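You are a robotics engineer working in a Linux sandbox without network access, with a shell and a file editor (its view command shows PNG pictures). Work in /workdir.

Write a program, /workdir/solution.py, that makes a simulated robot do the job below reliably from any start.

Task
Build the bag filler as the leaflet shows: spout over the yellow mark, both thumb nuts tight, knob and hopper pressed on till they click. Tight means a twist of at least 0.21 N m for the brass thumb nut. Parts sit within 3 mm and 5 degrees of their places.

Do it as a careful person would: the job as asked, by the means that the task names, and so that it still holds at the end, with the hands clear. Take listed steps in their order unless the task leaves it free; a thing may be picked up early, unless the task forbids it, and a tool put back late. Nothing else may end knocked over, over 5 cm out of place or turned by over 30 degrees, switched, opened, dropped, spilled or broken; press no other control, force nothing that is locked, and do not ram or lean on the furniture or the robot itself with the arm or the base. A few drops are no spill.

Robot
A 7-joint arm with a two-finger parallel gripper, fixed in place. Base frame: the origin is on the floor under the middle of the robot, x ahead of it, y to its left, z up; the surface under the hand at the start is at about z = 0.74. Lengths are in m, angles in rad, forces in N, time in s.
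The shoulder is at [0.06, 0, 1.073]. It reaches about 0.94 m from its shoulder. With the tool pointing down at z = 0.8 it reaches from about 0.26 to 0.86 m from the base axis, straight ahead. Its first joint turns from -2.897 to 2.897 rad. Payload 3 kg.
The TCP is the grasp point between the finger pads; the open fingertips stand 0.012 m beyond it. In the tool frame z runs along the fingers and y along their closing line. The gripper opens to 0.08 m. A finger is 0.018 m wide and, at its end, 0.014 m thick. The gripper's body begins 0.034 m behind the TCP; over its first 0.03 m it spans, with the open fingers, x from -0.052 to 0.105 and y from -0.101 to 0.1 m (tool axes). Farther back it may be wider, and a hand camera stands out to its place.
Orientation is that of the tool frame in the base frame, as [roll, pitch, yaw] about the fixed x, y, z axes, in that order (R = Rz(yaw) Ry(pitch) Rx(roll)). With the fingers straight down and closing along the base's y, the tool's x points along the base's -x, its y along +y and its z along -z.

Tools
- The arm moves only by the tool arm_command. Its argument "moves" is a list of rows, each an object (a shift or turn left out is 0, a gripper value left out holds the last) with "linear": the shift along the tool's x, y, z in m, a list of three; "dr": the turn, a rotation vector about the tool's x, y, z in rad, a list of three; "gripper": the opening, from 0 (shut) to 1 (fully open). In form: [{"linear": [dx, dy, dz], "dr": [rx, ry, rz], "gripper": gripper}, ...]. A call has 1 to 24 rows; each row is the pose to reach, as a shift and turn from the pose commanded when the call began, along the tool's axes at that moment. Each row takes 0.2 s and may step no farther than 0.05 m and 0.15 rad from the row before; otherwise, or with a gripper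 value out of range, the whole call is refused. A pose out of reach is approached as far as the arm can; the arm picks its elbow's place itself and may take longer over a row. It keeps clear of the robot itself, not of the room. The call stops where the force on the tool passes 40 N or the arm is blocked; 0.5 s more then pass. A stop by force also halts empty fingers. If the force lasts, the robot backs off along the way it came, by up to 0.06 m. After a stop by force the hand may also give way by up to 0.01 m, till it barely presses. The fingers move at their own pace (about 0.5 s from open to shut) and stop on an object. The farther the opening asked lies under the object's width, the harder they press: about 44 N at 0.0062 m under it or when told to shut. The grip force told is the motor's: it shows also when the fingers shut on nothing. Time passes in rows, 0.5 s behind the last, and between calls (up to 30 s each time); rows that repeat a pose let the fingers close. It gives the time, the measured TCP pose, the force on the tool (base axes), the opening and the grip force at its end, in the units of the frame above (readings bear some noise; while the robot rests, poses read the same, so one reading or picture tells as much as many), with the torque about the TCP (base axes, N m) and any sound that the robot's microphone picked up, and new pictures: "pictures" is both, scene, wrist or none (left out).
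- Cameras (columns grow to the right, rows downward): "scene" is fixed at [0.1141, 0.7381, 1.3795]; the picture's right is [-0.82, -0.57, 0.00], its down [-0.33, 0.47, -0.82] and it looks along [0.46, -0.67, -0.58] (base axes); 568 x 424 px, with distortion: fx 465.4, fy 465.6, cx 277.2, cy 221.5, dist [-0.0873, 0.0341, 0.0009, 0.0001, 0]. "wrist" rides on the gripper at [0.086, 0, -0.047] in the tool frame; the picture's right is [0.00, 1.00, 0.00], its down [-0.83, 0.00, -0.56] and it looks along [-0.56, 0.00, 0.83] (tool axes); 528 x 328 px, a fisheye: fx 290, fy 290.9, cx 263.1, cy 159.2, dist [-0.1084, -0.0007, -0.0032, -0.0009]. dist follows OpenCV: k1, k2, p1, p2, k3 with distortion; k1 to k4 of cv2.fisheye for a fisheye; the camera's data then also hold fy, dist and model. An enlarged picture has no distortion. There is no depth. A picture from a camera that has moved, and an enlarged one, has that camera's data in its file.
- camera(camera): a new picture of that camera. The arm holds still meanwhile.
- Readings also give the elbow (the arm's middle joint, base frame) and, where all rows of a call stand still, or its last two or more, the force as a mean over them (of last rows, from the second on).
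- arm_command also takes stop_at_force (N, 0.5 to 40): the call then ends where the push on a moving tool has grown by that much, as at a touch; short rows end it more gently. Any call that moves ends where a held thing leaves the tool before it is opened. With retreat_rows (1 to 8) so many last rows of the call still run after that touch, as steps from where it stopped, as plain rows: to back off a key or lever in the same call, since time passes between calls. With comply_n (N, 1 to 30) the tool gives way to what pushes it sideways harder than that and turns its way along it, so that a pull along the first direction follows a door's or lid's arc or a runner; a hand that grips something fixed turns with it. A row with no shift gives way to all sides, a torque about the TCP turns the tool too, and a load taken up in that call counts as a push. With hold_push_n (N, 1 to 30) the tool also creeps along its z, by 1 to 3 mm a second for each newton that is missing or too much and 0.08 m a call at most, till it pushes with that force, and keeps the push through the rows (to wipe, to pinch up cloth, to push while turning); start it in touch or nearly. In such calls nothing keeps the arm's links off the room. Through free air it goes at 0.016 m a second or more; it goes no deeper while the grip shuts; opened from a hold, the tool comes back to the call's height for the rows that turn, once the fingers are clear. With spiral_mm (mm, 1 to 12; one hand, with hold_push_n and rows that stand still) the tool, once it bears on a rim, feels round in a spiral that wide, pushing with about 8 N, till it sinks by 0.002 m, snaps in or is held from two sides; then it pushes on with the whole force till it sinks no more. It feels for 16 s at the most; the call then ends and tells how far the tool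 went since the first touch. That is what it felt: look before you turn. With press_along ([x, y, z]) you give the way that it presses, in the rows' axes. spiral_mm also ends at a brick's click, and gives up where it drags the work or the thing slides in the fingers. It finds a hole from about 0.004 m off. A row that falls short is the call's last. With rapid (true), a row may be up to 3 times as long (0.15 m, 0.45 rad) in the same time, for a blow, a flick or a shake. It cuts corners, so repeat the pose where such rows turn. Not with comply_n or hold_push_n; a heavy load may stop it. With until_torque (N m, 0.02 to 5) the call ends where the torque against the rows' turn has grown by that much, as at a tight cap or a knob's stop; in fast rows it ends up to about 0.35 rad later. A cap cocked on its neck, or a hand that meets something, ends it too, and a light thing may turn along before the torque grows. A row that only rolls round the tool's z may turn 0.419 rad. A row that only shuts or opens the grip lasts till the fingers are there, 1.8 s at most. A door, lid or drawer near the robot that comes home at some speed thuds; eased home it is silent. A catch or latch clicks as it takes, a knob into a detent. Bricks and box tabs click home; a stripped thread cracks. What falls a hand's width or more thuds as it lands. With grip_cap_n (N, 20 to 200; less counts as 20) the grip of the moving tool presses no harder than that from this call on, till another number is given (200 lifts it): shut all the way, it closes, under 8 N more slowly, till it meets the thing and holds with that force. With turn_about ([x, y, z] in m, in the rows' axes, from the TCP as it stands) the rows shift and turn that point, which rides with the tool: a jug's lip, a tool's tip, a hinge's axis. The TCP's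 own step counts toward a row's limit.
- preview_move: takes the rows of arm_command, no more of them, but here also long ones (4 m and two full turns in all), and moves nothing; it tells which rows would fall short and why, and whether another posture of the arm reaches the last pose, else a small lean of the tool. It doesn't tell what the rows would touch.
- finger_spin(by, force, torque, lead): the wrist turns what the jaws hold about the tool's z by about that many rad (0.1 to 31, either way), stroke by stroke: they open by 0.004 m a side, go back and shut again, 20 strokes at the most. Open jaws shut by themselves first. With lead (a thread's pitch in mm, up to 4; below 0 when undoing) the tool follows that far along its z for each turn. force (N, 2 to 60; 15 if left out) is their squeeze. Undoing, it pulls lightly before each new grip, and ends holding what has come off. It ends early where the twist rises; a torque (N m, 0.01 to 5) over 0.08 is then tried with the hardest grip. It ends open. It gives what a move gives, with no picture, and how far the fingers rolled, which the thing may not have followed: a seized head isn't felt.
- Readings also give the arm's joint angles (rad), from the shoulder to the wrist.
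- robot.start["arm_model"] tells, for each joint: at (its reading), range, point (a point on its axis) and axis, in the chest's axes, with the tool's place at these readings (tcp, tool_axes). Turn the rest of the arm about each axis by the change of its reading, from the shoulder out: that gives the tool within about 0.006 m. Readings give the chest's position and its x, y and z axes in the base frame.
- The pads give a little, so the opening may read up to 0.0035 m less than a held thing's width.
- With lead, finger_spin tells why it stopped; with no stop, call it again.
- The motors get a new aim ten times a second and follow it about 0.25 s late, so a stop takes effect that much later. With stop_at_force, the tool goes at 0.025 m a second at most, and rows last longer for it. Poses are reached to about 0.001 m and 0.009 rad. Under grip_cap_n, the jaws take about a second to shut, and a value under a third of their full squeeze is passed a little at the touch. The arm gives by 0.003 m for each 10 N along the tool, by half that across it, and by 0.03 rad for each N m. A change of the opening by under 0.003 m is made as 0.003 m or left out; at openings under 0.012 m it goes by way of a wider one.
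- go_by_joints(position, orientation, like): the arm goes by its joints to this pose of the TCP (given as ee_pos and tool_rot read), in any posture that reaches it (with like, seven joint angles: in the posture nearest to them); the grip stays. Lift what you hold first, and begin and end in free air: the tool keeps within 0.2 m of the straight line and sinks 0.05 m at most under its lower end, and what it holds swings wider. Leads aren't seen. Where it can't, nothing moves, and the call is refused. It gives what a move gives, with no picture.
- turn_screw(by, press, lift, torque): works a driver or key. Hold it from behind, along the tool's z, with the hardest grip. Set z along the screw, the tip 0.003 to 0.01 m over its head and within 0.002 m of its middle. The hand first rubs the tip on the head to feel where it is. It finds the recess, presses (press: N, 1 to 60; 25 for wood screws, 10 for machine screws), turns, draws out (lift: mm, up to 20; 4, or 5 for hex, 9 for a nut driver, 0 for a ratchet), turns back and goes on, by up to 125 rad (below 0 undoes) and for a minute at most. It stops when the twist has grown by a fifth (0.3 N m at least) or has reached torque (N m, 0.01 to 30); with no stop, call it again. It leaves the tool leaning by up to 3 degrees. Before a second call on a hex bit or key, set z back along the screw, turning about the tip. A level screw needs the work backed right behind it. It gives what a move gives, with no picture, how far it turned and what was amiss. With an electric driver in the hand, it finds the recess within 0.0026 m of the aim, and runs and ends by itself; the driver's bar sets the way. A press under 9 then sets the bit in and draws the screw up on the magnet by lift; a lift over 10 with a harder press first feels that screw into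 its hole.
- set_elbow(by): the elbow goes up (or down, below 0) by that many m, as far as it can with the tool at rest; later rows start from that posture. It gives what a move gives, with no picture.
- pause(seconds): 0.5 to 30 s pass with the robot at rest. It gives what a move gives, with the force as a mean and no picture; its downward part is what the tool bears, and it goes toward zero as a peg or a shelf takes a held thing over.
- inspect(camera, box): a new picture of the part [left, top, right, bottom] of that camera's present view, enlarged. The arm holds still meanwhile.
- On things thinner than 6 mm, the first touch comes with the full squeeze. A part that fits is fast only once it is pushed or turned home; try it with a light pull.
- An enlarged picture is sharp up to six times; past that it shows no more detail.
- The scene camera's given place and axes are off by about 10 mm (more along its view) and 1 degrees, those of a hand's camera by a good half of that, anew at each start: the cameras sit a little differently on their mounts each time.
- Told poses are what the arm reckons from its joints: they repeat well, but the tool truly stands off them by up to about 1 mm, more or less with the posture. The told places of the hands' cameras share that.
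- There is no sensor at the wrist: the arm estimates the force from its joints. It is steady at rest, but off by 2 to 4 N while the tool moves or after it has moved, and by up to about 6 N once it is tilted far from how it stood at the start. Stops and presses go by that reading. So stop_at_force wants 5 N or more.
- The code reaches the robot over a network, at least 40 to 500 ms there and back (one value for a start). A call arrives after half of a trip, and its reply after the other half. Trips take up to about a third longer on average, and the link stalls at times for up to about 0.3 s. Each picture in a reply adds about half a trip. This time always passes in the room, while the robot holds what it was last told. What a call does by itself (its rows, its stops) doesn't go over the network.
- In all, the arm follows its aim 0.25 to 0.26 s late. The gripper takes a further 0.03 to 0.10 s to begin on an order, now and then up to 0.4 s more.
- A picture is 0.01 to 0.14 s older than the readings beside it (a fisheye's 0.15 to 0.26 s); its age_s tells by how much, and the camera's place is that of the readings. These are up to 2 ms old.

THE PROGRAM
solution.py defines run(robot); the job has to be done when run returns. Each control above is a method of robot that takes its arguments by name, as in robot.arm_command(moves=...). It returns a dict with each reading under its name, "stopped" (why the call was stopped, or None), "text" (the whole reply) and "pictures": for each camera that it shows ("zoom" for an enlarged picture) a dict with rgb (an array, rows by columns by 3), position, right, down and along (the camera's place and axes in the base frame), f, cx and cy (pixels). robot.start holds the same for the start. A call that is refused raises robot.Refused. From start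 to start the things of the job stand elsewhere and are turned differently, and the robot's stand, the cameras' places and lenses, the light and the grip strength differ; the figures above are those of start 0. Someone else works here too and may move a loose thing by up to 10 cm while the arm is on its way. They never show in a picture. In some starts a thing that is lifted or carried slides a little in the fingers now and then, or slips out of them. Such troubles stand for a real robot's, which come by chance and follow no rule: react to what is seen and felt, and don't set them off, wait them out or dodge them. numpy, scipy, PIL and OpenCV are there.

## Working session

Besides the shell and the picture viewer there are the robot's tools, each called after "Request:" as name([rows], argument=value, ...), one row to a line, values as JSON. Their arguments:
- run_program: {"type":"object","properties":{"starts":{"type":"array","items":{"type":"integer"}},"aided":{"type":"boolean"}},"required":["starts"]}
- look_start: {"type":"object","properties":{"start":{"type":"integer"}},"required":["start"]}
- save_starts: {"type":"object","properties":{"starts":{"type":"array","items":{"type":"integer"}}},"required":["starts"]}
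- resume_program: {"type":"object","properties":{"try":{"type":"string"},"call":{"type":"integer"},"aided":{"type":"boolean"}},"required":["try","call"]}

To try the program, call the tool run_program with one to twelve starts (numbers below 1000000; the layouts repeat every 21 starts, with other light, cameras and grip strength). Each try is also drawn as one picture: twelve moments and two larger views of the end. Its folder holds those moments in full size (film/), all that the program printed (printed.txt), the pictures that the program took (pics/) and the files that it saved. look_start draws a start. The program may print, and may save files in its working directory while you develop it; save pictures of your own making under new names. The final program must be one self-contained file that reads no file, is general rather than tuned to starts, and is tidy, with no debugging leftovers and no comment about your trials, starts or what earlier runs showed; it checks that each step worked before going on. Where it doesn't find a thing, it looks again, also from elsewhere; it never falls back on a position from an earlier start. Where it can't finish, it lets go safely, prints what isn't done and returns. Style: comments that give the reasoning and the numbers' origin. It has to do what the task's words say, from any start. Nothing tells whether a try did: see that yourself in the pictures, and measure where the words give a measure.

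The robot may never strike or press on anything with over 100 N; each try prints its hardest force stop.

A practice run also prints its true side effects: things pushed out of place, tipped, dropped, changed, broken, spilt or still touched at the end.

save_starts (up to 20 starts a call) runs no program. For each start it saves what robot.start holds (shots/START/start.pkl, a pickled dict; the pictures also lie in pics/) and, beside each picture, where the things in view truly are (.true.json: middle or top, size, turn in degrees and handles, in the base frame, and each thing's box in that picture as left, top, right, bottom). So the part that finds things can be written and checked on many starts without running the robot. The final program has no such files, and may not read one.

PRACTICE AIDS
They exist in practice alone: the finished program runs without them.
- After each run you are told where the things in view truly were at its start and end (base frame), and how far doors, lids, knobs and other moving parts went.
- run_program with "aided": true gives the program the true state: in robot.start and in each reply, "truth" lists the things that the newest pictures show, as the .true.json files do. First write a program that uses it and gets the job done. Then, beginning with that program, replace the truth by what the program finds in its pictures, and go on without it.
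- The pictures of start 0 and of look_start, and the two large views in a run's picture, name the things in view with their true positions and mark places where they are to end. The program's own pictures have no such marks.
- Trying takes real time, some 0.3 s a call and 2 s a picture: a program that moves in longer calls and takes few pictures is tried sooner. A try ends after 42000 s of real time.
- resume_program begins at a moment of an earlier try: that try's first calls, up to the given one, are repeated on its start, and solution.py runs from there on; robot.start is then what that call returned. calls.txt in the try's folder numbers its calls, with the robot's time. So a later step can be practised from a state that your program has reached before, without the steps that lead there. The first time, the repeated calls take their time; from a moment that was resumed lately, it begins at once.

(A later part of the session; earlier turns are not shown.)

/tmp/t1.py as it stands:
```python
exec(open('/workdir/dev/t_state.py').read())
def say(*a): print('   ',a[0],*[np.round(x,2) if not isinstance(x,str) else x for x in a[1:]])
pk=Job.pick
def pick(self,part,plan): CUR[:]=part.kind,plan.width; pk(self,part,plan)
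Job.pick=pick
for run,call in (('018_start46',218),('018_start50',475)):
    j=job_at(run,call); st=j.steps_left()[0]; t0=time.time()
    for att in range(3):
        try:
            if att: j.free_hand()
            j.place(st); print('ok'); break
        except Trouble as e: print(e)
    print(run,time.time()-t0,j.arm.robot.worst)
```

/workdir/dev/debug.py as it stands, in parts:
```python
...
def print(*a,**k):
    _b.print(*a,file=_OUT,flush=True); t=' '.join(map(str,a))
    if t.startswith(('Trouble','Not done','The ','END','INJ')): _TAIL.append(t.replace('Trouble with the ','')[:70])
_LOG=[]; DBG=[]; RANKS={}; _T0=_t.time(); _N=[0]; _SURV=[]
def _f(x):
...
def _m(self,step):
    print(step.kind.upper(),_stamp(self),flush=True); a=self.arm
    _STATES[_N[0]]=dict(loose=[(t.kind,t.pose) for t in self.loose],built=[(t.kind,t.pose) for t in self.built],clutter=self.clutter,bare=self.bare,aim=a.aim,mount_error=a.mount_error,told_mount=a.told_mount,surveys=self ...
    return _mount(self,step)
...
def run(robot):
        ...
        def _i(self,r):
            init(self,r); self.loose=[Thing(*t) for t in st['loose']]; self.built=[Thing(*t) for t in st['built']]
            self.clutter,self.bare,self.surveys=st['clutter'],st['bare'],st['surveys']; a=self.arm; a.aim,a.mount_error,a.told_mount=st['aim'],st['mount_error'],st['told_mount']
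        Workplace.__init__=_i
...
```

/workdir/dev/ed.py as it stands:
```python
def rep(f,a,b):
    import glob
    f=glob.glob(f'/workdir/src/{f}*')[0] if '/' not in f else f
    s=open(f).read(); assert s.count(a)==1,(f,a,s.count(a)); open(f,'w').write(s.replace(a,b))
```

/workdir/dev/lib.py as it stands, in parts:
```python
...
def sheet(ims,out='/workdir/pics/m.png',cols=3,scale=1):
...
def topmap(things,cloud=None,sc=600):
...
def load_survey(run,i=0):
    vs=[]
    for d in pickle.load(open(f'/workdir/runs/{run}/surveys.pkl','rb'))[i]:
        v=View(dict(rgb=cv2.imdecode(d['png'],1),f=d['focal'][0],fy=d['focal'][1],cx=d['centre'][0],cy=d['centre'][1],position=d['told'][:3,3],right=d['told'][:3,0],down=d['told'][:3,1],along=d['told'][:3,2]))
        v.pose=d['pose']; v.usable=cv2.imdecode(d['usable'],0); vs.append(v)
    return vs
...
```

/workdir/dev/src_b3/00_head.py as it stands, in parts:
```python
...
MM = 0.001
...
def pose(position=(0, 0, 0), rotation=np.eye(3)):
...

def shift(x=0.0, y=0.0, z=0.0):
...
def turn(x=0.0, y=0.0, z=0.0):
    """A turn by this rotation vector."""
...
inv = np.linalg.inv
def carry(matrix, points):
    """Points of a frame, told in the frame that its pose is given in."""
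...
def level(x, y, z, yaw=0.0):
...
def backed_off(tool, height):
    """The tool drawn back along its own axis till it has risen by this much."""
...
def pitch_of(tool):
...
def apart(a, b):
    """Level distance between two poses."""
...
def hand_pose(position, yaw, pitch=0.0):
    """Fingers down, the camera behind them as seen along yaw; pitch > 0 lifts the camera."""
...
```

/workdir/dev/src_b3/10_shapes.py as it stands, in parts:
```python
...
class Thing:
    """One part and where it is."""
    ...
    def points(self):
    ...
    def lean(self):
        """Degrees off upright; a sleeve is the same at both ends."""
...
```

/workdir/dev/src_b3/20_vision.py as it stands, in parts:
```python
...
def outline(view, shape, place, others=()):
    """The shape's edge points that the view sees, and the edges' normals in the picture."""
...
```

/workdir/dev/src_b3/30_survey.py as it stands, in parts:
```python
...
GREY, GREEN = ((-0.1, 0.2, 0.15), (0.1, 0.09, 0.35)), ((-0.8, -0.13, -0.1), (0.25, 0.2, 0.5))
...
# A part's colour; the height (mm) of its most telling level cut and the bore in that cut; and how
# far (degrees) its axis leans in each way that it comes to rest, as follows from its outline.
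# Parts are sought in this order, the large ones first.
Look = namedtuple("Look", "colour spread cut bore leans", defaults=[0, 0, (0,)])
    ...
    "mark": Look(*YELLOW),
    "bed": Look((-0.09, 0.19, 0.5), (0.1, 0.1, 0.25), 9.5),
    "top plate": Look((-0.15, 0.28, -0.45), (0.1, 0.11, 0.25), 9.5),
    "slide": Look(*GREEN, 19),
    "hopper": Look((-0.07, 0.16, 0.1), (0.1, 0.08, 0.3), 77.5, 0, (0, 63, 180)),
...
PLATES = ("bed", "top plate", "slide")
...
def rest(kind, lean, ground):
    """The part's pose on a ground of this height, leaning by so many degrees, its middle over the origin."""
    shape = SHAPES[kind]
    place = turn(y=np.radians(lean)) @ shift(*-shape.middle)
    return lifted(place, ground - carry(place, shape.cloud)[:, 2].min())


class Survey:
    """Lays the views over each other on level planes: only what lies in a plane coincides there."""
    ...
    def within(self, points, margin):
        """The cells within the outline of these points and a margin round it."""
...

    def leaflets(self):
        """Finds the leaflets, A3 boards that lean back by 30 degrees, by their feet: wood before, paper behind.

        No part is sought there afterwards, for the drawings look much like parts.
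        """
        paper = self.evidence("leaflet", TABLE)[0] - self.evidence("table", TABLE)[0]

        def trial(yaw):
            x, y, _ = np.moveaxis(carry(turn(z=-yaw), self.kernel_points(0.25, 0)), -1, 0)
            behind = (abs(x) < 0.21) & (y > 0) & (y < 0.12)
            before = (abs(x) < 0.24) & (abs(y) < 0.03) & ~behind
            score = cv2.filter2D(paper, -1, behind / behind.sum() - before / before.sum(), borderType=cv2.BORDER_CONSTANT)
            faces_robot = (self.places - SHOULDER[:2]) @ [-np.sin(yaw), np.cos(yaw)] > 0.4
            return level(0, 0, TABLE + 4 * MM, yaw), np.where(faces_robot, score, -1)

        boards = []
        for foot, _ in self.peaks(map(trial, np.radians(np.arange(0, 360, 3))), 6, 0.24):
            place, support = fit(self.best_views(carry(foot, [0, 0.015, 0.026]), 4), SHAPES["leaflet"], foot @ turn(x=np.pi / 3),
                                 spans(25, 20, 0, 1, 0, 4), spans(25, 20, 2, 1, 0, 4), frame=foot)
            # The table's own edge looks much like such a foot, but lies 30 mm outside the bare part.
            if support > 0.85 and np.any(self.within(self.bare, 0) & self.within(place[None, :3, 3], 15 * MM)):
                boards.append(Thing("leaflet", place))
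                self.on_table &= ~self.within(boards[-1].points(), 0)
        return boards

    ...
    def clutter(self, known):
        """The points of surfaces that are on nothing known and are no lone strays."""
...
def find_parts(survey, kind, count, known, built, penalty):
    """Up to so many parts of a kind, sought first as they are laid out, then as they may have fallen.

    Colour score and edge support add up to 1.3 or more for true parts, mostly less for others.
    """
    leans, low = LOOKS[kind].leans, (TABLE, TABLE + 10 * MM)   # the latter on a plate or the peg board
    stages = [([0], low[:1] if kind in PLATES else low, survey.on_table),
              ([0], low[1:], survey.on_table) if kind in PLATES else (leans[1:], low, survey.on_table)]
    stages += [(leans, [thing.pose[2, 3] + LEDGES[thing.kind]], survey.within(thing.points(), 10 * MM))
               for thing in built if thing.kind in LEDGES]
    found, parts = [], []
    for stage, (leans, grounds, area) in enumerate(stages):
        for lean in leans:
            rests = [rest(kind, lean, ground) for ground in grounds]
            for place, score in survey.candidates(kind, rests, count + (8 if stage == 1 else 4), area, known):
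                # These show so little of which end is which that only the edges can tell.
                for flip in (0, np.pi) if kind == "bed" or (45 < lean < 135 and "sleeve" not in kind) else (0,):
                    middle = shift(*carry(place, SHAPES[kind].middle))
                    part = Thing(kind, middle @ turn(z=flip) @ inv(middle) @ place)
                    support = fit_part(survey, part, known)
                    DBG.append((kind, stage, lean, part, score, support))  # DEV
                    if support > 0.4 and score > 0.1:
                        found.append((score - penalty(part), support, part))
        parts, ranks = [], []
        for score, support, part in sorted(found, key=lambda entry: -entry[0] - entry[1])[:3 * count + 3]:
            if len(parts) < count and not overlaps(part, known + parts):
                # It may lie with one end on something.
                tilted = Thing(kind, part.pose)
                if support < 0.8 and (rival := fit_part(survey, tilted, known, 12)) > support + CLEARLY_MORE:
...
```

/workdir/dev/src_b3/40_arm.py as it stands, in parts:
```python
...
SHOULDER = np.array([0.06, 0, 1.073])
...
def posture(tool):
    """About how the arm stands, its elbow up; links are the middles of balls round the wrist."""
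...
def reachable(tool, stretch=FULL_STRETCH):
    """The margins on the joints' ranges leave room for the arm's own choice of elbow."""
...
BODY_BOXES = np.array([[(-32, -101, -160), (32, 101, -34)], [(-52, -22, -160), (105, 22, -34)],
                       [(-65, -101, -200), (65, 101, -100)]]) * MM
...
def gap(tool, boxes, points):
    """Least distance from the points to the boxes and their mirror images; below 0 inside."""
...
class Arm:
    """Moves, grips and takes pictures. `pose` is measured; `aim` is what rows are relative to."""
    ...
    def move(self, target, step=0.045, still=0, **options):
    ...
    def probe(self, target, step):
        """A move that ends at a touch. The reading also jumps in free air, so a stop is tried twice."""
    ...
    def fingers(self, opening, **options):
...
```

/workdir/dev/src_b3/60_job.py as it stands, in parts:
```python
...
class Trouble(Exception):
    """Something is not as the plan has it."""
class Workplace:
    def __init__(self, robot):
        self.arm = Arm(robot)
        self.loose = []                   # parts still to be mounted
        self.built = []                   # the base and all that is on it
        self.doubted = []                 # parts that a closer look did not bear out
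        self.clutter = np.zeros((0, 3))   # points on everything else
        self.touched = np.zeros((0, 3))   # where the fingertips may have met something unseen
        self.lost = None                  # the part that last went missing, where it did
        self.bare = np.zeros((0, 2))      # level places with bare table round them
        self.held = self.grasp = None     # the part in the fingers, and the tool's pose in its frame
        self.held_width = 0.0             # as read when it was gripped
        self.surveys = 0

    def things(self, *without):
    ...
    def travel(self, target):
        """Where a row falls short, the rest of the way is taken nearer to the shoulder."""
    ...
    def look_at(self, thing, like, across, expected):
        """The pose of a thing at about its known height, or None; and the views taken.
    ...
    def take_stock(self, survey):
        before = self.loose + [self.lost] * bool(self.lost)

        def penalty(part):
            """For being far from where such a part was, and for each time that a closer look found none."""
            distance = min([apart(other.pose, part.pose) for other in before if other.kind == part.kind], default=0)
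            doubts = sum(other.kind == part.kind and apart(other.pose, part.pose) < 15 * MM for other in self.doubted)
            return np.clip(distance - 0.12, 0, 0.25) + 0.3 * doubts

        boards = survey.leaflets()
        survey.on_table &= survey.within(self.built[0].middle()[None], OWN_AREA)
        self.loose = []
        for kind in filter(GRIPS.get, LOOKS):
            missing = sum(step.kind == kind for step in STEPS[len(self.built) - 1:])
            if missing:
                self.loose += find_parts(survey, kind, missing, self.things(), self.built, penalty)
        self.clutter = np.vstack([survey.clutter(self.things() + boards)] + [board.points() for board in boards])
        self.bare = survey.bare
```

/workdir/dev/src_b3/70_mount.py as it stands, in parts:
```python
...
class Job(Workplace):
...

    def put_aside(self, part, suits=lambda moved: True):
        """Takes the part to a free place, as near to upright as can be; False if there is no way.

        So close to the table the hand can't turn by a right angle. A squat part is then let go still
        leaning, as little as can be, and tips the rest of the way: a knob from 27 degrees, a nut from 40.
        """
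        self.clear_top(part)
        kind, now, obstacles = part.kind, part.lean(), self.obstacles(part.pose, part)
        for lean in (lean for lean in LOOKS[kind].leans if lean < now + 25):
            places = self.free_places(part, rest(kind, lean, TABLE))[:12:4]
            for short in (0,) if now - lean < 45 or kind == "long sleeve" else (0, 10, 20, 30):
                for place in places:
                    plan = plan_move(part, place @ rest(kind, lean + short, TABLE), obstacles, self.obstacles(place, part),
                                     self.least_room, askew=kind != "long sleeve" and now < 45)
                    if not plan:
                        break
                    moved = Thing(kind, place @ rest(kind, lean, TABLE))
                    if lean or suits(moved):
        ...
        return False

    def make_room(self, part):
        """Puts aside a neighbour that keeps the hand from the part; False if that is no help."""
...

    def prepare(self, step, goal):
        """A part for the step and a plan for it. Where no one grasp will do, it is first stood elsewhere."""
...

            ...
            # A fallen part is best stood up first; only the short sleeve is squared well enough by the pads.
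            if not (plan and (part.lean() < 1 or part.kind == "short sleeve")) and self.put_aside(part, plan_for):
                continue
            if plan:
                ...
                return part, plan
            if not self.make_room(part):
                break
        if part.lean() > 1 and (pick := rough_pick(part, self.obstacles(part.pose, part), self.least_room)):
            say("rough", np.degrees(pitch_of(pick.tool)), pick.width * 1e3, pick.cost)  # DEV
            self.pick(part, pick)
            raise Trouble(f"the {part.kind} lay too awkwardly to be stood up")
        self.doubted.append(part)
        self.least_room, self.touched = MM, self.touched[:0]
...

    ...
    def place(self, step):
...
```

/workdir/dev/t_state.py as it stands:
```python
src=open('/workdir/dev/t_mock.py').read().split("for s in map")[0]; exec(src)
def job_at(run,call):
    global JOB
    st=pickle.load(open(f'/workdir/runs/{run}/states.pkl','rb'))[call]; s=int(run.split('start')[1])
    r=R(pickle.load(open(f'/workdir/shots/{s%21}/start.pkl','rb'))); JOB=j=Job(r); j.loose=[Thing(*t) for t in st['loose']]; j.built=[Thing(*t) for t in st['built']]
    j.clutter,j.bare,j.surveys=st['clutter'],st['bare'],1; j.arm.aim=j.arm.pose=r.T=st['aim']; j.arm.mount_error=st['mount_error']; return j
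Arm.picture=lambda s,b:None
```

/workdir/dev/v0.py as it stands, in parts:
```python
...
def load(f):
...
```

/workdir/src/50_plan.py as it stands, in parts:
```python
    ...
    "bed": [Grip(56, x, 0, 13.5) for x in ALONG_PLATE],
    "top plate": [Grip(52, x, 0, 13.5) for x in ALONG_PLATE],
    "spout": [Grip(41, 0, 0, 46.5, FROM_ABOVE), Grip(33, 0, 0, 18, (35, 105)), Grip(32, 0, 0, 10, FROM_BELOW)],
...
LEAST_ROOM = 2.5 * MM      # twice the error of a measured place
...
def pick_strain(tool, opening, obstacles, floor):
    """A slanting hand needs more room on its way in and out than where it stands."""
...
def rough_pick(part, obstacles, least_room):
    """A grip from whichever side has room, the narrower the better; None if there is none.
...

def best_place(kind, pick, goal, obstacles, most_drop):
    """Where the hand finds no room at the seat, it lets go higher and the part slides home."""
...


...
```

View /workdir/pics/m.png

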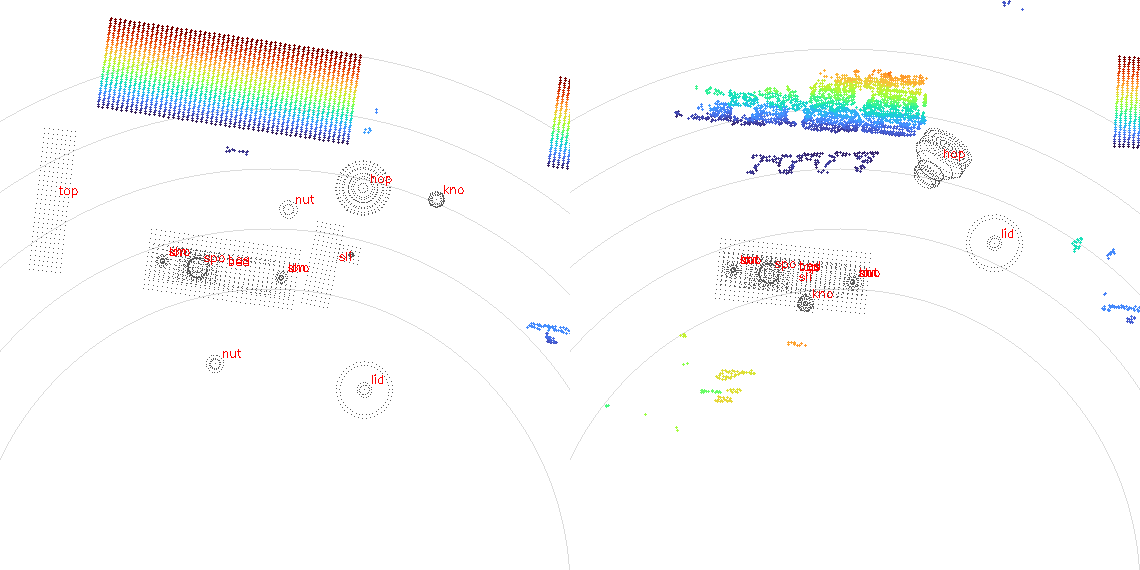

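```bash
cd /workdir && ls runs/017_start32 && cat dev/t_surv2.py && cat > /tmp/e2.py <<'EOF'
exec(open('/workdir/dev/ed.py').read())
# plates on edge
rep('30','''# far (degrees) its axis leans in each way that it comes to rest, as follows from its outline.''',
'''# far (degrees) its axis leans in each way that it comes to rest, as follows from its outline
# (a plate can also come to stand on a long edge).''')
rep('30','''(0.1, 0.1, 0.25), 9.5),''','''(0.1, 0.1, 0.25), 9.5, 0, (0, 90)),''')
rep('30','''(0.1, 0.11, 0.25), 9.5),''','''(0.1, 0.11, 0.25), 9.5, 0, (0, 90)),''')
rep('30','''"slide": Look(*GREEN, 19),''','''"slide": Look(*GREEN, 19, 0, (0, 90)),''')
rep('30','''    place = turn(y=np.radians(lean)) @ shift(*-shape.middle)''',
'''    place = turn(*np.radians([-lean, 0, 0] if kind in PLATES else [0, lean, 0])) @ shift(*-shape.middle)''')
rep('30','''    stages = [([0], low[:1] if kind in PLATES else low, survey.on_table),
              ([0], low[1:], survey.on_table) if kind in PLATES else (leans[1:], low, survey.on_table)]
''','''    stages = [([0], grounds, survey.on_table) for grounds in ((low[:1], low[1:]) if kind in PLATES else [low])]
    stages += [(leans[1:], low, survey.on_table)]
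''')
rep('30','''    for stage, (leans, grounds, area) in enumerate(stages):''','''    for leans, grounds, area in stages:''')
rep('30','count + (8 if stage == 1 else 4)','count + (8 if lean else 4)')
rep('30','DBG.append((kind, stage, lean, part, score, support))','DBG.append((kind, grounds[0], lean, part, score, support))')
# leaflets are kept
rep('30','''    def leaflets(self):
        """Finds the leaflets, A3 boards that lean back by 30 degrees, by their feet: wood before, paper behind.

        No part is sought there afterwards, for the drawings look much like parts.
        """''','''    def leaflets(self):
        """Finds the leaflets, A3 boards that lean back by 30 degrees, by their feet: wood before, paper behind."""''')
rep('30','''                self.on_table &= ~self.within(boards[-1].points(), 0)
''','')
rep('60','''        self.clutter = np.zeros((0, 3))   # points on everything else
''','''        self.boards = []                  # the leaflets
        self.clutter = np.zeros((0, 3))   # points on everything else
''')
rep('60','''        boards = survey.leaflets()
''','''        # A leaflet whose foot is hidden now is still there. Its drawings look much like parts.
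        self.boards += [new for new in survey.leaflets() if all(apart(new.pose, old.pose) > 0.1 for old in self.boards)]
        for board in self.boards:
            survey.on_table &= ~survey.within(board.points(), 0)
''')
rep('60','''        self.clutter = np.vstack([survey.clutter(self.things() + boards)] + [board.points() for board in boards])''',
'''        self.clutter = np.vstack([survey.clutter(self.things() + self.boards), *map(Thing.points, self.boards)])''')
# shove
rep('50','''def best_place(''','''def on_edge(part):
    return part.kind in PLATES and part.lean() > 45


def best_shove(part, obstacles, bare, least_room):
    """Start and end of a push with the shut fingers that brings the part 70 mm into the open, or None.

    A plate on its edge is pushed high up on its upper face, so that it falls on its underside.
    """
    options, own, middle, foot = [], part.points(), part.middle(), part.foot()
    z = max(foot + 16 * MM, own[:, 2].max() - (3 if on_edge(part) else 26) * MM)
    others = cKDTree(obstacles[obstacles[:, 2] > foot + MM])
    for heading in np.radians(np.arange(0, 360, 20)):
        frame = level(*middle[:2], z, heading)
        way = frame[:3, 0] * 70 * MM
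        free = [others.query(own + share * way)[0].min() for share in np.linspace(0, 1, 6)]
        if (min(free) < min(free[0], 10 * MM) - MM or np.linalg.norm(bare - (middle + way)[:2], axis=1).min() > 30 * MM
                or (on_edge(part) and frame[:3, 0] @ part.pose[:3, 2] > -0.9)):
            continue
        local = carry(inv(frame), own)
        behind = local[np.abs(local[:, 1]) < 30 * MM, 0].min()
        # The shut fingers stand out by 11 mm along the tool's x and by 28 mm across it.
        for (twist, stand_off), pitch in itertools.product(((0, 18), (90, 34), (180, 18), (270, 34)), (0, -0.3, 0.3)):
            start = frame @ hand_pose((behind - stand_off * MM, 0, 0), np.radians(twist), pitch)
            stations = [shift(*share * way) @ start for share in np.linspace(0, 1.1, 4)]
            if all(map(reachable, stations)) and gap(start, BODY_BOXES, own) > LEAST_ROOM:
                costs, rooms = zip(*(pick_strain(tool, 0, obstacles, foot) for tool in stations))
                if min(rooms) >= least_room:
                    outward = abs(np.linalg.norm((middle + way - SHOULDER)[:2]) - 0.5)
                    options.append((max(costs) + abs(pitch) + 20 * (outward - min(free[-1], 0.1)), start, stations[-1]))
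    return min(options, key=lambda option: option[0])[1:] if options else None


def best_place(''')
rep('70','''    def put_aside(self, part, suits=lambda moved: True):''','''    def put_aside(self, part, suits=lambda moved: True, askew=True):''')
rep('70','''askew=kind != "long sleeve" and now < 45)''','''askew=askew and kind != "long sleeve" and now < 45)''')
rep('70','''    def prepare(self, step, goal):''','''    def dislodge(self, part):
        """The last resort for a part that can't be gripped properly: lifts or pushes it out of its place."""
        obstacles = self.obstacles(part.pose, part)
        if part.lean() > 1 and not on_edge(part) and (pick := rough_pick(part, obstacles, self.least_room)):
            say("rough", np.degrees(pitch_of(pick.tool)), pick.width * 1e3, pick.cost)  # DEV
            self.pick(part, pick)
            return True
        shove = best_shove(part, obstacles, self.bare, self.least_room)
        # The close look makes sure that nothing foreign is pushed.
        if not shove or self.look_at(part, shove[0], 12, 12 * MM)[0] is None:
            return False
        start, end = shove
        say("shove", start[:3, 3] * 1e3, end[:3, 3] * 1e3, np.degrees(pitch_of(start)))  # DEV
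        self.arm.fingers(0, grip_cap_n=20)
        self.travel(backed_off(start, 60 * MM))
        if self.arm.probe(start, 6 * MM):
            self.arm.probe(end, 5 * MM)
        self.arm.move(backed_off(self.arm.aim, 50 * MM), 15 * MM)
        self.lost = part
        return True

    def prepare(self, step, goal):''')
rep('70','''            if not (plan and (part.lean() < 1 or part.kind == "short sleeve")) and self.put_aside(part, plan_for):
                continue''','''            ready = plan and (part.lean() < 1 or part.kind == "short sleeve")
            if not ready and self.put_aside(part, plan_for, askew=False):
                continue''')
rep('70','''            if not self.make_room(part):
                break
        if part.lean() > 1 and (pick := rough_pick(part, self.obstacles(part.pose, part), self.least_room)):
            say("rough", np.degrees(pitch_of(pick.tool)), pick.width * 1e3, pick.cost)  # DEV
            self.pick(part, pick)
            raise Trouble(f"the {part.kind} lay too awkwardly to be stood up")
''','''            if not (self.make_room(part) or self.put_aside(part, plan_for)):
                break
        if self.dislodge(part):
            raise Trouble(f"the {part.kind} lay too awkwardly to be gripped")
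''')
EOF
python3 /tmp/e2.py && OMP_NUM_THREADS=1 python3 /tmp/t1.py
```

```text
calls.txt
film
film.png
fits.pkl
log.txt
pics
printed.txt
solution.py
states.pkl
surveys.pkl
exec(open("/workdir/dev/lib.py").read())
RANKS={}
def whole(vs,base,built=None,kinds=None,penalty=lambda p:0):
    S=Survey(vs); built=built or [Thing('base',base)]; boards=S.leaflets(); loose=[]
    for kind in filter(GRIPS.get,LOOKS):
        n=sum(st.kind==kind for st in STEPS[len(built)-1:])
        if n and (not kinds or kind in kinds): loose+=find_parts(S,kind,n,loose+built,built,penalty)
    return S,boards,loose
def compare(loose,T):
    o=[]
    for t in T:
        if t.kind=='base': continue
        c=[(np.linalg.norm((p.middle()-t.middle())),k) for k,p in enumerate(loose) if p.kind==t.kind]
        if not c: o.append('MISS-'+t.kind[:3]); continue
        d,k=min(c); p=loose[k]
        if d>.0035 or RANKS[p]<1.3 or abs(p.lean()-t.lean())>2: o.append(f"{t.kind[:3]} d{d*1e3:.0f} r{RANKS[p]:.2f} l{p.lean():.0f}")
    return o
if __name__=='__main__':
  for a in sys.argv[1:]:
    t0=time.time(); s=int(a)
    if s>20:
        run=f'014_start{s}'; vs=load_survey(run,0); st=pickle.load(open(f'/workdir/runs/{run}/states.pkl','rb')); base=st[min(st)]['built'][0][1]
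    else: vs,base=survey_views(s)
    S,boards,loose=whole(vs,base); t1=time.time(); cl=S.clutter(loose+boards+[Thing('base',base)])
    print(s,len(boards),len(cl),compare(loose,true_things(s%21)),round(t1-t0),round(time.time()-t1),flush=True)
    pickle.dump(dict(things=[('base',base)]+[(t.kind,t.pose) for t in loose],clutter=np.vstack([cl]+[b.points() for b in boards]),bare=S.bare),open(f'/workdir/dev/w{s}.pkl','wb'))
    aside hopper [ 575.79 -218.07] [-0. -0. -0.] 0.0 0 0 0.0
    hover [0. 0. 0.] 0.9 0.74 0.0
    grip 2.0 44 [0 0 0] [-0. -0.  0.  0.  0.  0.]
    first [-0. -0.  0. -0.  0.  0.] 0.9 0.0
    slide [ 0.  0.  0. -0.  0.  0.] 0.9 0.0
    plan 1.93 [-5. -5.] 0.0 495.83 [ 25.5 -42.   22. ] 0.0
    look bed [ 0. -0.  0. -0.  0. -0.] 0.9
    host [ 0. -0.  0. -0.  0. -0.]
    hover [0. 0. 0.] 0.9 0.74 0.0
    grip 26.0 44 [0 0 0] [ 0. -0.  0. -0. -0.  0.]
    first [-0.  0.  0. -0.  0. -0.] 0.9 0.0
    slide [ 0.  0.  0. -0.  0. -0.] 0.9 0.0
    down [ 0. -0. -1.] [0 0 0]
    look slide [-0.  0.  0. -0.  0. -0.] 0.9
    check [-0.  0.  0. -0.  0. -0.]
ok
018_start46 16.90866494178772 (np.float64(0.0132), 'slide')
    look hopper [-0.  0.  0.  0.  0. -0.] 0.9
    shove [ 844.75 -170.42  807.25] [ 785.77 -120.93  807.25] -17.19
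the hopper lay too awkwardly to be gripped
    look hopper [-0.  0.  0.  0.  0. -0.] 0.9
    shove [ 844.75 -170.42  807.25] [ 785.77 -120.93  807.25] -17.19
the hopper lay too awkwardly to be gripped
    look hopper [-0.  0.  0.  0.  0. -0.] 0.9
    shove [ 844.75 -170.42  807.25] [ 785.77 -120.93  807.25] -17.19
the hopper lay too awkwardly to be gripped
018_start50 11.459275245666504 (np.float64(0.0075), 'slide')
```

```bash
cd /workdir && sed -n '/^SLIDE/,/^TOP/p' runs/018_start48/log.txt | cut -c1-200; sed -n '/^KNOB/,/^HOPPER/p' runs/018_start45/log.txt | cut -c1-200 | sed 's/stops so far: 1, the hardest at 40 N//'; sed -n '/^SHORT/,/^SLIDE/p' runs/018_start59/log.txt | cut -c1-230
```

```text
SLIDE call 254 sim 563 cpu 141 real 2853
   plan 0.685 [5.0 5.0] 0 358 [-30.0 0.0 27.0] 0 #77
   look bed [1.7 0.3 1.7 -0.0 0.0 -1.9] 0.904 #78
   host [0.3 0.3 0.0 -0.0 0.0 -1.8] #79
   hover [1.4 -0.2 0.7] 0.779 0.74 1.21e-06 #80
   grip 44.2 46.4 [-0.4 -1.1 0.2] [0.3 -0.5 -0.9 -5.5 3.7 -0.7] #81
   first [-0.0 0.5 0.0 -0.0 -0.2 5.9] 0.796 1.16 #84
   slide [0.8 0.3 -0.0 -0.0 1.0 1.8] 0.796 0.951 #87
     > 274 arm_command stopped in row 8: FORCE
     > 275 arm_command stopped in row 4: FORCE
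     > 276 arm_command the tool went since the first touch: [0.0029, 0.0054, -0.0038] | stopped in row 3: it sank and bears again, or is held from two sides; the commanded pose is now the measured one
   spiral [2.7 5.7 -1.0] #87
   down [2.7 5.7 -1.0] [-2.2 -1.6 1.3] #87
   look slide [-3.9 1.3 0.7 0.0 -0.0 -6.0] 0.75 #88
   look slide [-3.9 1.4 0.4 0.0 0.0 -5.0] 0.78 #90
   check [-4.2 1.4 0.0 0.0 0.0 -4.9] #91
   plan 0.185 [-0.0 -0.0] 0 529 [-30.0 0.0 27.0] 0 #91
   look bed [-0.8 1.2 -0.0 -0.0 0.0 0.1] 0.775 #92
   host [-0.8 1.2 -0.0 -0.0 0.0 0.1] #93
   hover [0.2 -0.2 0.6] 0.773 0.859 1.48e-06 #94
   grip 44.2 45.9 [-0.2 1.7 -0.9] [-0.7 0.2 0.2 1.6 -2.0 3.2] #95
   first [0.5 0.7 -0.1 -0.0 -0.0 -9.9] 0.784 1.49 #98
   slide [-0.1 0.2 0.4 -0.0 0.1 -1.6] 0.792 0.48 #101
   down [0.2 -0.1 0.2] [-1.2 -0.3 0.5] #101
   look slide [1.2 -0.0 0.6 0.0 -0.0 11.8] 0.706 #102
   check [0.5 0.1 0.0 0.0 0.0 11.9] #103
TOP PLATE call 306 sim 657 cpu 150 real 3459
KNOB call 437 sim 913 cpu 146 real 5595
   plan 0.0183 [0.0 0.0] 0 516 [0.0 0.0 23.0] 0 #127
   look slide [1.5 0.2 1.8 -0.0 -0.0 3.3] 0.694 #128
   host [0.6 -0.1 0.0 0.0 -0.0 2.9] #129
   hover [0.6 0.4 0.5] 0.767 0.74 0 #130
   grip 25.6 40.7 [0.0 0.2 -0.1] [-0.3 -0.3 0.8 6.6 2.0 -0.0] #131
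   first [2.3 0.4 -1.1 -0.0 -27.6 -0.0] 0.805 2.95 #134
   slide [-0.0 -0.3 -0.1 0.0 0.0 -0.0] 0.829 0.285 #137
     > 458 arm_command  | stopped in row 8: FORCE
     > 459 arm_command  | stopped in row 4: FORCE
     > 460 arm_command the tool went since the first touch: [0.0007, 0.0036, -0.0112] |  | stopped in row 3: it sank and bears again, or is held from two sides; the
   spiral [1.1 3.1 -0.6] #137
   down [1.1 3.1 -0.6] [-0.2 -0.1 2.1] #137
   look knob [1.3 -2.3 -0.5 0.0 -0.0 -0.0] 0.855 #138
   check [1.3 -2.0 -0.0 0.0 -0.0 -0.0] #139
   press [0.9 0.7 -1.2] [-0.7 -1.0 9.6] #139
   press [1.2 0.5 -1.4] [-3.3 -0.5 18.8] #139
     > 473 arm_command heard: snap | 
   press [1.2 1.1 -2.4] [-5.7 2.0 25.5] #139
HOPPER call 474 sim 978 cpu 151 real 5857
SHORT SLEEVE call 158 sim 313 cpu 70 real 1737
   plan 0.72 [-0.0 0.0] 0 563 [0.0 0.0 27.0] 0 #47
   look base [0.2 0.2 -1.1 -0.0 -0.0 -0.8] 0.794 #48
   host [-0.1 -0.3 -0.0 -0.0 -0.0 -0.2] #49
   hover [1.0 0.5 -0.4] 0.742 0.74 0 #50
   grip 18.4 29.5 [2.9 0.1 -0.6] [-0.1 -0.3 -0.1 -5.6 2.0 3.6] #51
   first [-0.0 0.6 -0.2 0.0 1.2 0.0] 0.732 0.611 #54
Trouble with the short sleeve: the short sleeve slipped out of the fingers.
     > 193 go_by_joints 
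SURVEY call 221 sim 421 cpu 120 real 2147 [5.3 -4.6 -0.3 -5.2 4.3 0.9] top[571 537 745]r1.7 sli[517 -198 756]r1.5 hop[865 -85 779]r1.6 lid[644 -133 756]r1.8 nut[637 142 748]r1.8 nut[478 -42 748]r1.7 kno[583 101 756]r1.8 sho[728 -1
SHORT SLEEVE call 221 sim 421 cpu 120 real 2147
   plan 0.725 [-0.0 0.0] 0 589 [0.0 -0.0 27.0] 0 #54
   look base [-0.0 -0.1 -0.7 -0.0 -0.0 -0.1] 0.802 #55
   host [-0.2 -0.5 -0.0 -0.0 -0.0 -0.0] #56
   hover [0.7 0.4 -0.5] 0.737 0.74 0 #57
   grip 19.2 30.4 [2.2 -1.8 -0.3] [0.1 -0.4 -0.5 0.6 4.0 1.2] #58
   first [-0.4 0.7 -0.1 0.0 0.6 0.0] 0.663 0.817 #61
   slide [-1.9 -0.3 0.6 0.0 9.1 -0.0] 0.836 2.05 #64
   slide [-0.1 0.1 -0.2 0.0 0.3 -0.0] 0.866 0.25 #67
   down [0.2 1.3 -0.7] [5.9 1.4 2.0] #67
   look short sleeve [0.6 1.6 -0.7 -0.0 -0.0 -0.0] 0.759 #68
   check [0.2 0.8 -0.0 -0.0 -0.0 -0.0] #69
SHORT SLEEVE call 249 sim 500 cpu 128 real 2552
   plan 2.84 [35.0 -55.0] 0 656 [-6.5 -0.0 27.0] 0 #69
   look base [0.5 0.9 -2.1 0.0 -0.0 -0.9] 0.806 #70
   look base [-0.5 -1.0 -0.6 0.0 0.0 -5.0] 0.795 #72
   host [-0.4 -2.2 -0.0 0.0 0.0 -5.9] #73
   hover [-11.9 10.7 2.5] 0.0401 0.74 90 #74
Trouble with the short sleeve: the short sleeve is not where it was seen.
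     > 280 go_by_joints 
SURVEY call 307 sim 609 cpu 169 real 2994 [5.3 -4.6 -0.3 -5.2 4.3 0.9] top[571 537 745]r1.7 sli[517 -197 756]r1.5 hop[865 -85 779]r1.7 lid[645 -133 756]r1.8 nut[478 -41 748]r1.8 nut[637 141 748]r1.8 kno[583 101 756]r1.7 sho[637 57
SHORT SLEEVE call 307 sim 609 cpu 169 real 2994
   plan 2.8 [35.0 -55.0] 0 630 [-6.5 0.0 27.0] 0 #74
   look base [0.6 1.7 -2.0 0.0 -0.0 1.3] 0.799 #75
   host [0.3 -2.9 -0.0 0.0 -0.0 1.5] #76
   hover [0.5 0.5 -1.4] 0.796 0.74 90 #77
   grip 17.8 29.6 [4.6 0.4 -1.8] [0.3 0.3 -0.2 -0.3 -2.9 -1.9] #78
   first [-0.5 -0.3 1.1 0.0 -7.6 -0.0] 0.779 1.43 #81
   slide [0.0 -0.2 0.1 0.0 0.2 -0.0] 0.821 0.169 #84
     > 330 arm_command stopped in row 5: FORCE
     > 331 arm_command stopped in row 3: FORCE
     > 332 arm_command the tool went since the first touch: [-0.0017, 0.002, -0.0554] | stopped in row 3: it sank and bears again, or is held from two sides; the commanded pose is now the measured one
   spiral [-1.5 2.8 0.7] #84
   down [-1.5 2.8 0.7] [0.8 -3.5 0.0] #84
     > 336 go_by_joints 
   look short sleeve [-0.2 4.5 0.4 -0.0 -0.0 0.0] 0.753 #85
   look short sleeve [-0.3 4.3 -0.2 0.0 0.0 0.0] 0.738 #87
   check [-0.8 4.5 0.0 0.0 -0.0 0.0] #88
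   plan 1.44 [0.0 0.0] 0 492 [0.0 0.0 27.0] 0 #88
   look base [0.6 4.8 -1.8 -0.0 -0.0 1.9] 0.816 #89
   look base [0.1 4.4 -0.3 -0.0 -0.0 3.1] 0.728 #91
   host [0.1 4.3 -0.0 -0.0 -0.0 3.1] #92
   hover [0.6 0.3 -0.5] 0.648 0.859 0 #93
   grip 19.2 30 [2.8 -0.1 -1.1] [0.4 0.2 0.1 1.6 2.0 -1.5] #94
   first [-0.3 0.0 -0.1 -0.0 -0.7 -0.0] 0.456 0.366 #97
   slide [-4.5 0.0 2.5 0.0 60.1 -0.0] 0.621 5.46 #100
   slide [-0.0 0.0 0.4 -0.0 -0.3 0.0] 0.581 0.413 #103
     > 364 arm_command stopped in row 9: FORCE
     > 365 arm_command stopped in row 4: FORCE
     > 366 arm_command the tool went since the first touch: [0.0004, 0.0021, -0.0133] | stopped in row 3: it sank and bears again, or is held from two sides; the commanded pose is now the measured one
   spiral [0.2 1.9 38.9] #103
     > 367 arm_command stopped in row 4: FORCE
     > 368 arm_command stopped in row 10: FORCE
     > 369 arm_command stopped in row 3: FORCE
   down [0.7 2.6 7.3] [1.7 0.8 -0.3] #103
   look short sleeve [0.5 0.1 0.1 -0.0 0.0 -0.0] 0.663 #104
   check [0.5 0.1 0.0 -0.0 0.0 -0.0] #105
SLIDE call 373 sim 777 cpu 192 real 3811
```

```bash
cd /workdir && cat > /tmp/t3.py <<'EOF'
exec(open('/workdir/dev/t_state.py').read().replace("Arm.picture=lambda s,b:None",""))
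exec(compile(open('/workdir/src/20_vision.py').read(),'20','exec'))
def say(*a): print('   ',a[0],*[np.round(x,2) if not isinstance(x,str) else x for x in a[1:]])
run='017_start32'; st=pickle.load(open(f'/workdir/runs/{run}/states.pkl','rb')); print(list(st))
call=[c for c in st if len(st[c]['built'])==8][0]
j=job_at(run,call); n=len(pickle.load(open(f'/workdir/runs/{run}/surveys.pkl','rb'))); print(n)
for k in (n-7,n-6,n-1):
    t0=time.time(); DBG.clear(); j.take_stock(Survey(load_survey(run,k)))
    print(k,len(j.boards),[(t.kind[:3],np.round(t.middle()*1e3).astype(int).tolist(),round(t.lean()),round(RANKS[t],2)) for t in j.loose],round(time.time()-t0))
p=[t for t in j.loose if t.kind=='top plate']
if p: print(best_shove(p[0],j.obstacles(p[0].pose,p[0]),j.bare,LEAST_ROOM), p[0].pose)
EOF
OMP_NUM_THREADS=1 python3 /tmp/t3.py
```

```text
[53, 80, 106, 148, 171, 196, 225, 250, 271, 328, 372, 420, 468, 512, 560, 608]
9
2 1 [('top', [311, 178, 766], 90, np.float64(0.93)), ('hop', [809, 343, 779], 0, np.float64(1.63)), ('lid', [702, 167, 756], 0, np.float64(1.75)), ('nut', [469, 125, 748], 0, np.float64(1.82)), ('nut', [360, 518, 748], 0, np.float64(1.8)), ('kno', [475, 706, 756], 0, np.float64(1.79))] 86
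3 1 [('top', [311, 178, 766], 90, np.float64(1.15)), ('hop', [810, 343, 779], 0, np.float64(1.65)), ('lid', [702, 166, 756], 0, np.float64(1.81)), ('nut', [360, 518, 748], 0, np.float64(1.84)), ('nut', [469, 125, 748], 0, np.float64(1.8)), ('kno', [475, 706, 756], 0, np.float64(1.72))] 92
8 1 [('top', [311, 178, 766], 90, np.float64(1.17)), ('hop', [810, 343, 779], 0, np.float64(1.7)), ('lid', [702, 166, 756], 0, np.float64(1.77)), ('nut', [469, 125, 748], 0, np.float64(1.82)), ('nut', [360, 518, 748], 0, np.float64(1.78)), ('kno', [475, 706, 756], 0, np.float64(1.8))] 87
None [[ 0.9034 -0.      0.4288  0.3088]
 [-0.4288 -0.      0.9034  0.1737]
 [ 0.     -1.     -0.      0.766 ]
 [ 0.      0.      0.      1.    ]]
```

```bash
cd /workdir && cat > /tmp/e3.py <<'EOF'
exec(open('/workdir/dev/ed.py').read())
rep('50','''    A plate on its edge is pushed high up on its upper face, so that it falls on its underside.
''','''    A plate on its edge is pushed high up on its upper face, so that it falls on its underside;
    the top plate is the same on both sides.
''')
rep('50','''        if (min(free) < min(free[0], 10 * MM) - MM or np.linalg.norm(bare - (middle + way)[:2], axis=1).min() > 30 * MM
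                or (on_edge(part) and frame[:3, 0] @ part.pose[:3, 2] > -0.9)):
            continue
''','''        facing = -frame[:3, 0] @ part.pose[:3, 2]
        if (min(free) < min(free[0], 10 * MM) - MM or np.linalg.norm(bare - (middle + way)[:2], axis=1).min() > 30 * MM
                or (on_edge(part) and (abs(facing) if part.kind == "top plate" else facing) < 0.9)):
            continue
''')
EOF
python3 /tmp/e3.py; cat > /tmp/t3.py <<'EOF'
exec(open('/workdir/dev/t_state.py').read())
run='017_start32'; j=job_at(run,328)
P=np.array([[0.9034,0,0.4288,0.3088],[-0.4288,0,0.9034,0.1737],[0,-1,0,0.766],[0,0,0,1]]); p=Thing('top plate',P); j.loose.append(p)
ob=j.obstacles(P,p); print(best_shove(p,ob,j.bare,LEAST_ROOM))
im=topmap(j.things(),np.vstack([j.clutter,np.c_[j.bare,np.full(len(j.bare),.79)][::7]])); sheet([im],cols=1)
EOF
OMP_NUM_THREADS=1 python3 /tmp/t3.py
```

```text
None
```

View /workdir/pics/m.png

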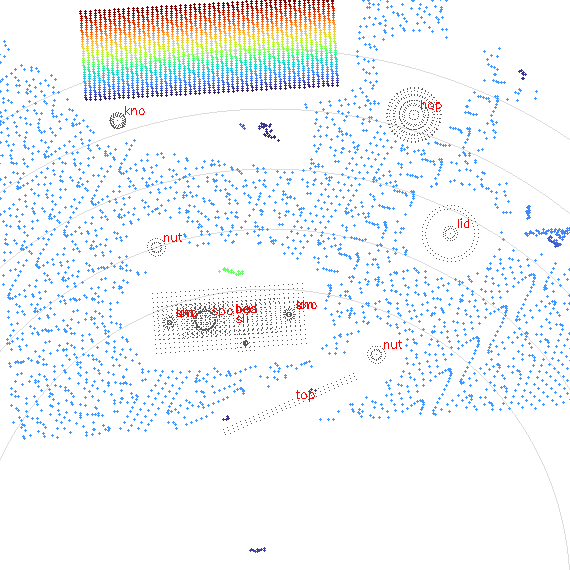

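```bash
cd /workdir && cat > /tmp/t3.py <<'EOF'
exec(open('/workdir/dev/t_state.py').read())
run='017_start32'; j=job_at(run,328)
P=np.array([[0.9034,0,0.4288,0.3088],[-0.4288,0,0.9034,0.1737],[0,-1,0,0.766],[0,0,0,1]]); p=Thing('top plate',P); j.loose.append(p)
j.clutter=j.clutter[cKDTree(p.points()).query(j.clutter)[0]>.015]
ob=j.obstacles(P,p); r=best_shove(p,ob,j.bare,LEAST_ROOM); print(r)
for h in (60,80,240,260):
    w=np.array([np.cos(np.radians(h)),np.sin(np.radians(h)),0])*.07
    print(h,np.linalg.norm(j.bare-(p.middle()+w)[:2],axis=1).min(),[round(cKDTree(ob).query(p.points()+s*w)[0].min(),3) for s in np.linspace(0,1,6)])
EOF
OMP_NUM_THREADS=1 python3 /tmp/t3.py
```

```text
None
60 0.0015631762460587254 [np.float64(0.016), np.float64(0.004), np.float64(0.005), np.float64(0.015), np.float64(0.022), np.float64(0.009)]
80 0.0009089963915492699 [np.float64(0.016), np.float64(0.005), np.float64(0.003), np.float64(0.014), np.float64(0.024), np.float64(0.011)]
240 0.043648159880482214 [np.float64(0.016), np.float64(0.03), np.float64(0.044), np.float64(0.058), np.float64(0.072), np.float64(0.085)]
260 0.026566879302778842 [np.float64(0.016), np.float64(0.03), np.float64(0.043), np.float64(0.051), np.float64(0.061), np.float64(0.072)]
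```

```bash
cd /workdir && cat > /tmp/e3.py <<'EOF'
exec(open('/workdir/dev/ed.py').read())
rep('50','def best_shove(part, obstacles, bare, least_room):','def best_shove(part, obstacles, untouchable, bare, least_room):')
rep('50','others = cKDTree(obstacles[obstacles[:, 2] > foot + MM])','others = cKDTree(untouchable[untouchable[:, 2] > foot + MM])')
rep('50','axis=1).min() > 30 * MM\n','axis=1).min() > 15 * MM\n')
rep('70','''        shove = best_shove(part, obstacles, self.bare, self.least_room)''','''        shove = best_shove(part, obstacles, self.obstacles(part.pose, *self.loose), self.bare, self.least_room)''')
EOF
python3 /tmp/e3.py; sed -i 's/r=best_shove(p,ob,/r=best_shove(p,ob,j.obstacles(P,*j.loose),/' /tmp/t3.py; OMP_NUM_THREADS=1 python3 /tmp/t3.py | head -9; OMP_NUM_THREADS=1 python3 /tmp/t1.py | tail -4
```

```text
None
60 0.0015631762460587254 [np.float64(0.016), np.float64(0.004), np.float64(0.005), np.float64(0.015), np.float64(0.022), np.float64(0.009)]
80 0.0009089963915492699 [np.float64(0.016), np.float64(0.005), np.float64(0.003), np.float64(0.014), np.float64(0.024), np.float64(0.011)]
240 0.043648159880482214 [np.float64(0.016), np.float64(0.03), np.float64(0.044), np.float64(0.058), np.float64(0.072), np.float64(0.085)]
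260 0.026566879302778842 [np.float64(0.016), np.float64(0.03), np.float64(0.043), np.float64(0.051), np.float64(0.061), np.float64(0.072)]
    look hopper [-0.  0.  0.  0.  0. -0.] 0.9
    shove [ 844.75 -170.42  807.25] [ 785.77 -120.93  807.25] -17.19
the hopper lay too awkwardly to be gripped
018_start50 10.850754261016846 (np.float64(0.0075), 'slide')
```

```bash
cd /workdir && cat >> /tmp/t3.py <<'EOF'
own=p.points(); fr=level(*p.middle()[:2],own[:,2].max()-.003,np.radians(60))
print('fixed',[round(cKDTree(j.obstacles(P,*j.loose)).query(own+s*fr[:3,0]*.07)[0].min(),3) for s in np.linspace(0,1,6)])
for (tw,so),pi in itertools.product(((0,18),(90,34),(180,18),(270,34)),(0,-.3,.3)):
    st=fr@hand_pose((-.008-so*MM,0,0),np.radians(tw),pi); S=[shift(*s*fr[:3,0]*.07)@st for s in np.linspace(0,1.1,4)]
    print(tw,pi,[reachable(t) for t in S],round(posture(st).stretch,3),round(posture(st).joint6,2),round(gap(st,BODY_BOXES,own),3),[round(pick_strain(t,0,ob,.74)[1],3) for t in S])
EOF
OMP_NUM_THREADS=1 python3 /tmp/t3.py | tail -13
```

```text
fixed [np.float64(0.016), np.float64(0.004), np.float64(0.005), np.float64(0.015), np.float64(0.022), np.float64(0.009)]
0 0 [np.False_, np.False_, np.True_, np.True_] 0.211 0.0 0.031 [np.float64(0.066), np.float64(0.041), np.float64(0.017), np.float64(0.0)]
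0 -0.3 [np.False_, np.False_, np.False_, np.False_] 0.181 -0.5 0.035 [np.float64(0.05), np.float64(0.05), np.float64(0.039), np.float64(0.015)]
0 0.3 [np.True_, np.True_, np.True_, np.True_] 0.263 0.43 0.02 [np.float64(0.033), np.float64(0.008), np.float64(-0.011), np.float64(-0.019)]
90 0 [np.False_, np.False_, np.True_, np.True_] 0.198 -0.02 0.031 [np.float64(0.045), np.float64(0.019), np.float64(-0.005), np.float64(-0.014)]
90 -0.3 [np.False_, np.True_, np.True_, np.True_] 0.229 0.25 0.02 [np.float64(0.046), np.float64(0.021), np.float64(0.001), np.float64(-0.019)]
90 0.3 [np.False_, np.False_, np.False_, np.True_] 0.185 -0.23 0.017 [np.float64(0.045), np.float64(0.019), np.float64(-0.006), np.float64(-0.032)]
180 0 [np.False_, np.False_, np.False_, np.False_] 0.211 0.0 0.031 [np.float64(0.026), np.float64(0.005), np.float64(-0.007), np.float64(-0.021)]
180 -0.3 [np.False_, np.False_, np.False_, np.False_] 0.263 0.43 0.02 [np.float64(0.004), np.float64(-0.01), np.float64(-0.021), np.float64(-0.021)]
180 0.3 [np.False_, np.False_, np.False_, np.False_] 0.181 -0.5 0.035 [np.float64(0.043), np.float64(0.019), np.float64(0.004), np.float64(-0.013)]
270 0 [np.False_, np.False_, np.True_, np.True_] 0.198 -0.02 0.031 [np.float64(0.045), np.float64(0.019), np.float64(-0.005), np.float64(-0.014)]
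270 -0.3 [np.False_, np.False_, np.False_, np.True_] 0.185 -0.23 0.006 [np.float64(0.045), np.float64(0.019), np.float64(-0.006), np.float64(-0.032)]
270 0.3 [np.False_, np.True_, np.True_, np.True_] 0.229 0.25 0.02 [np.float64(0.046), np.float64(0.021), np.float64(0.001), np.float64(-0.019)]
```

```bash
cd /workdir && cat > /tmp/e3.py <<'EOF'
exec(open('/workdir/dev/ed.py').read())
rep('50','''    z = max(foot + 16 * MM, own[:, 2].max() - (3 if on_edge(part) else 26) * MM)
''','''    under_top, stroke = (3 * MM, 0.4) if on_edge(part) else (26 * MM, 1.1)
    z = max(foot + 16 * MM, own[:, 2].max() - under_top)
''')
rep('50','for share in np.linspace(0, 1.1, 4)]','for share in np.linspace(0, stroke, 4)]')
EOF
python3 /tmp/e3.py; sed -i 's/>.015\]/>.025]/' /tmp/t3.py; OMP_NUM_THREADS=1 python3 /tmp/t3.py | head -8
cat > dev/inject.py <<'EOF'
# drop test: the fingers open at a random moment of a carry
_rng=np.random.default_rng(int(_t.time()*1e3)%2**31); _JOB=[None]; _DROP=[None]; _SEEN=set()
_pk0=Job.pick
def _pick(self,part,pick):
    _JOB[0]=self; _DROP[0]=None; _pk0(self,part,pick); key=len(self.built)
    if key not in _SEEN and _rng.random()<0.36: _DROP[0]=_rng.random()
    _SEEN.add(key)
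Job.pick=_pick
_fo=Arm.follow
def _follow(self,poses,still=0,**o):
    j=_JOB[0]
    if j and j.held and _DROP[0] is not None and len(poses)>4 and not o:
        k=max(1,int(_DROP[0]*len(poses))); _DROP[0]=None
        if not _fo(self,poses[:k]): return False
        w=j.held_width; T=self.pose@inv(j.grasp)
        print('INJ',j.held.kind,'at',_f(T[:3,3]*1e3),'from base',_f(apart(T,j.built[0].pose)*1e3),flush=True)
        self.fingers(w+6*MM); self.reply=dict(self.reply,text=self.reply['text']+' left the tool')
        return False
    return _fo(self,poses,still,**o)
Arm.follow=_follow
EOF
sed -i "s/t.startswith(('Trouble','Not done','The ','END','INJ'))/t.startswith(('Not done','The ','END','CRASH'))/" dev/debug.py
sed -i "s/self.clutter,self.bare,self.surveys=st\['clutter'\]/self.boards=[Thing(*t) for t in st.get('boards',[])]; self.clutter,self.bare,self.surveys=st['clutter']/; s/clutter=self.clutter,bare/boards=[(t.kind,t.pose) for t in self.boards],clutter=self.clutter,bare/" dev/debug.py
(OMP_NUM_THREADS=1 python3 dev/t_mock.py 22 25 27 33 > /tmp/a.txt 2>&1 & OMP_NUM_THREADS=1 python3 dev/t_fall.py 5 2 > /tmp/b.txt 2>&1; wait); cat /tmp/a.txt /tmp/b.txt | cut -c1-260
```

```text
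(array([[-0.9408,  0.1736, -0.291 ,  0.3028],
       [ 0.1659,  0.9848,  0.0513,  0.1318],
       [ 0.2955,  0.    , -0.9553,  0.789 ],
       [ 0.    ,  0.    ,  0.    ,  1.    ]]), array([[-0.9408,  0.1736, -0.291 ,  0.3076],
       [ 0.1659,  0.9848,  0.0513,  0.1593],
       [ 0.2955,  0.    , -0.9553,  0.789 ],
       [ 0.    ,  0.    ,  0.    ,  1.    ]]))
60 0.0015631762460587254 [np.float64(0.035), np.float64(0.032), np.float64(0.031), np.float64(0.033), np.float64(0.022), np.float64(0.009)]
Still running in the background as job /tmp/bash_jobs.1000/e33c96aaa3b5 (pid 2676).
```

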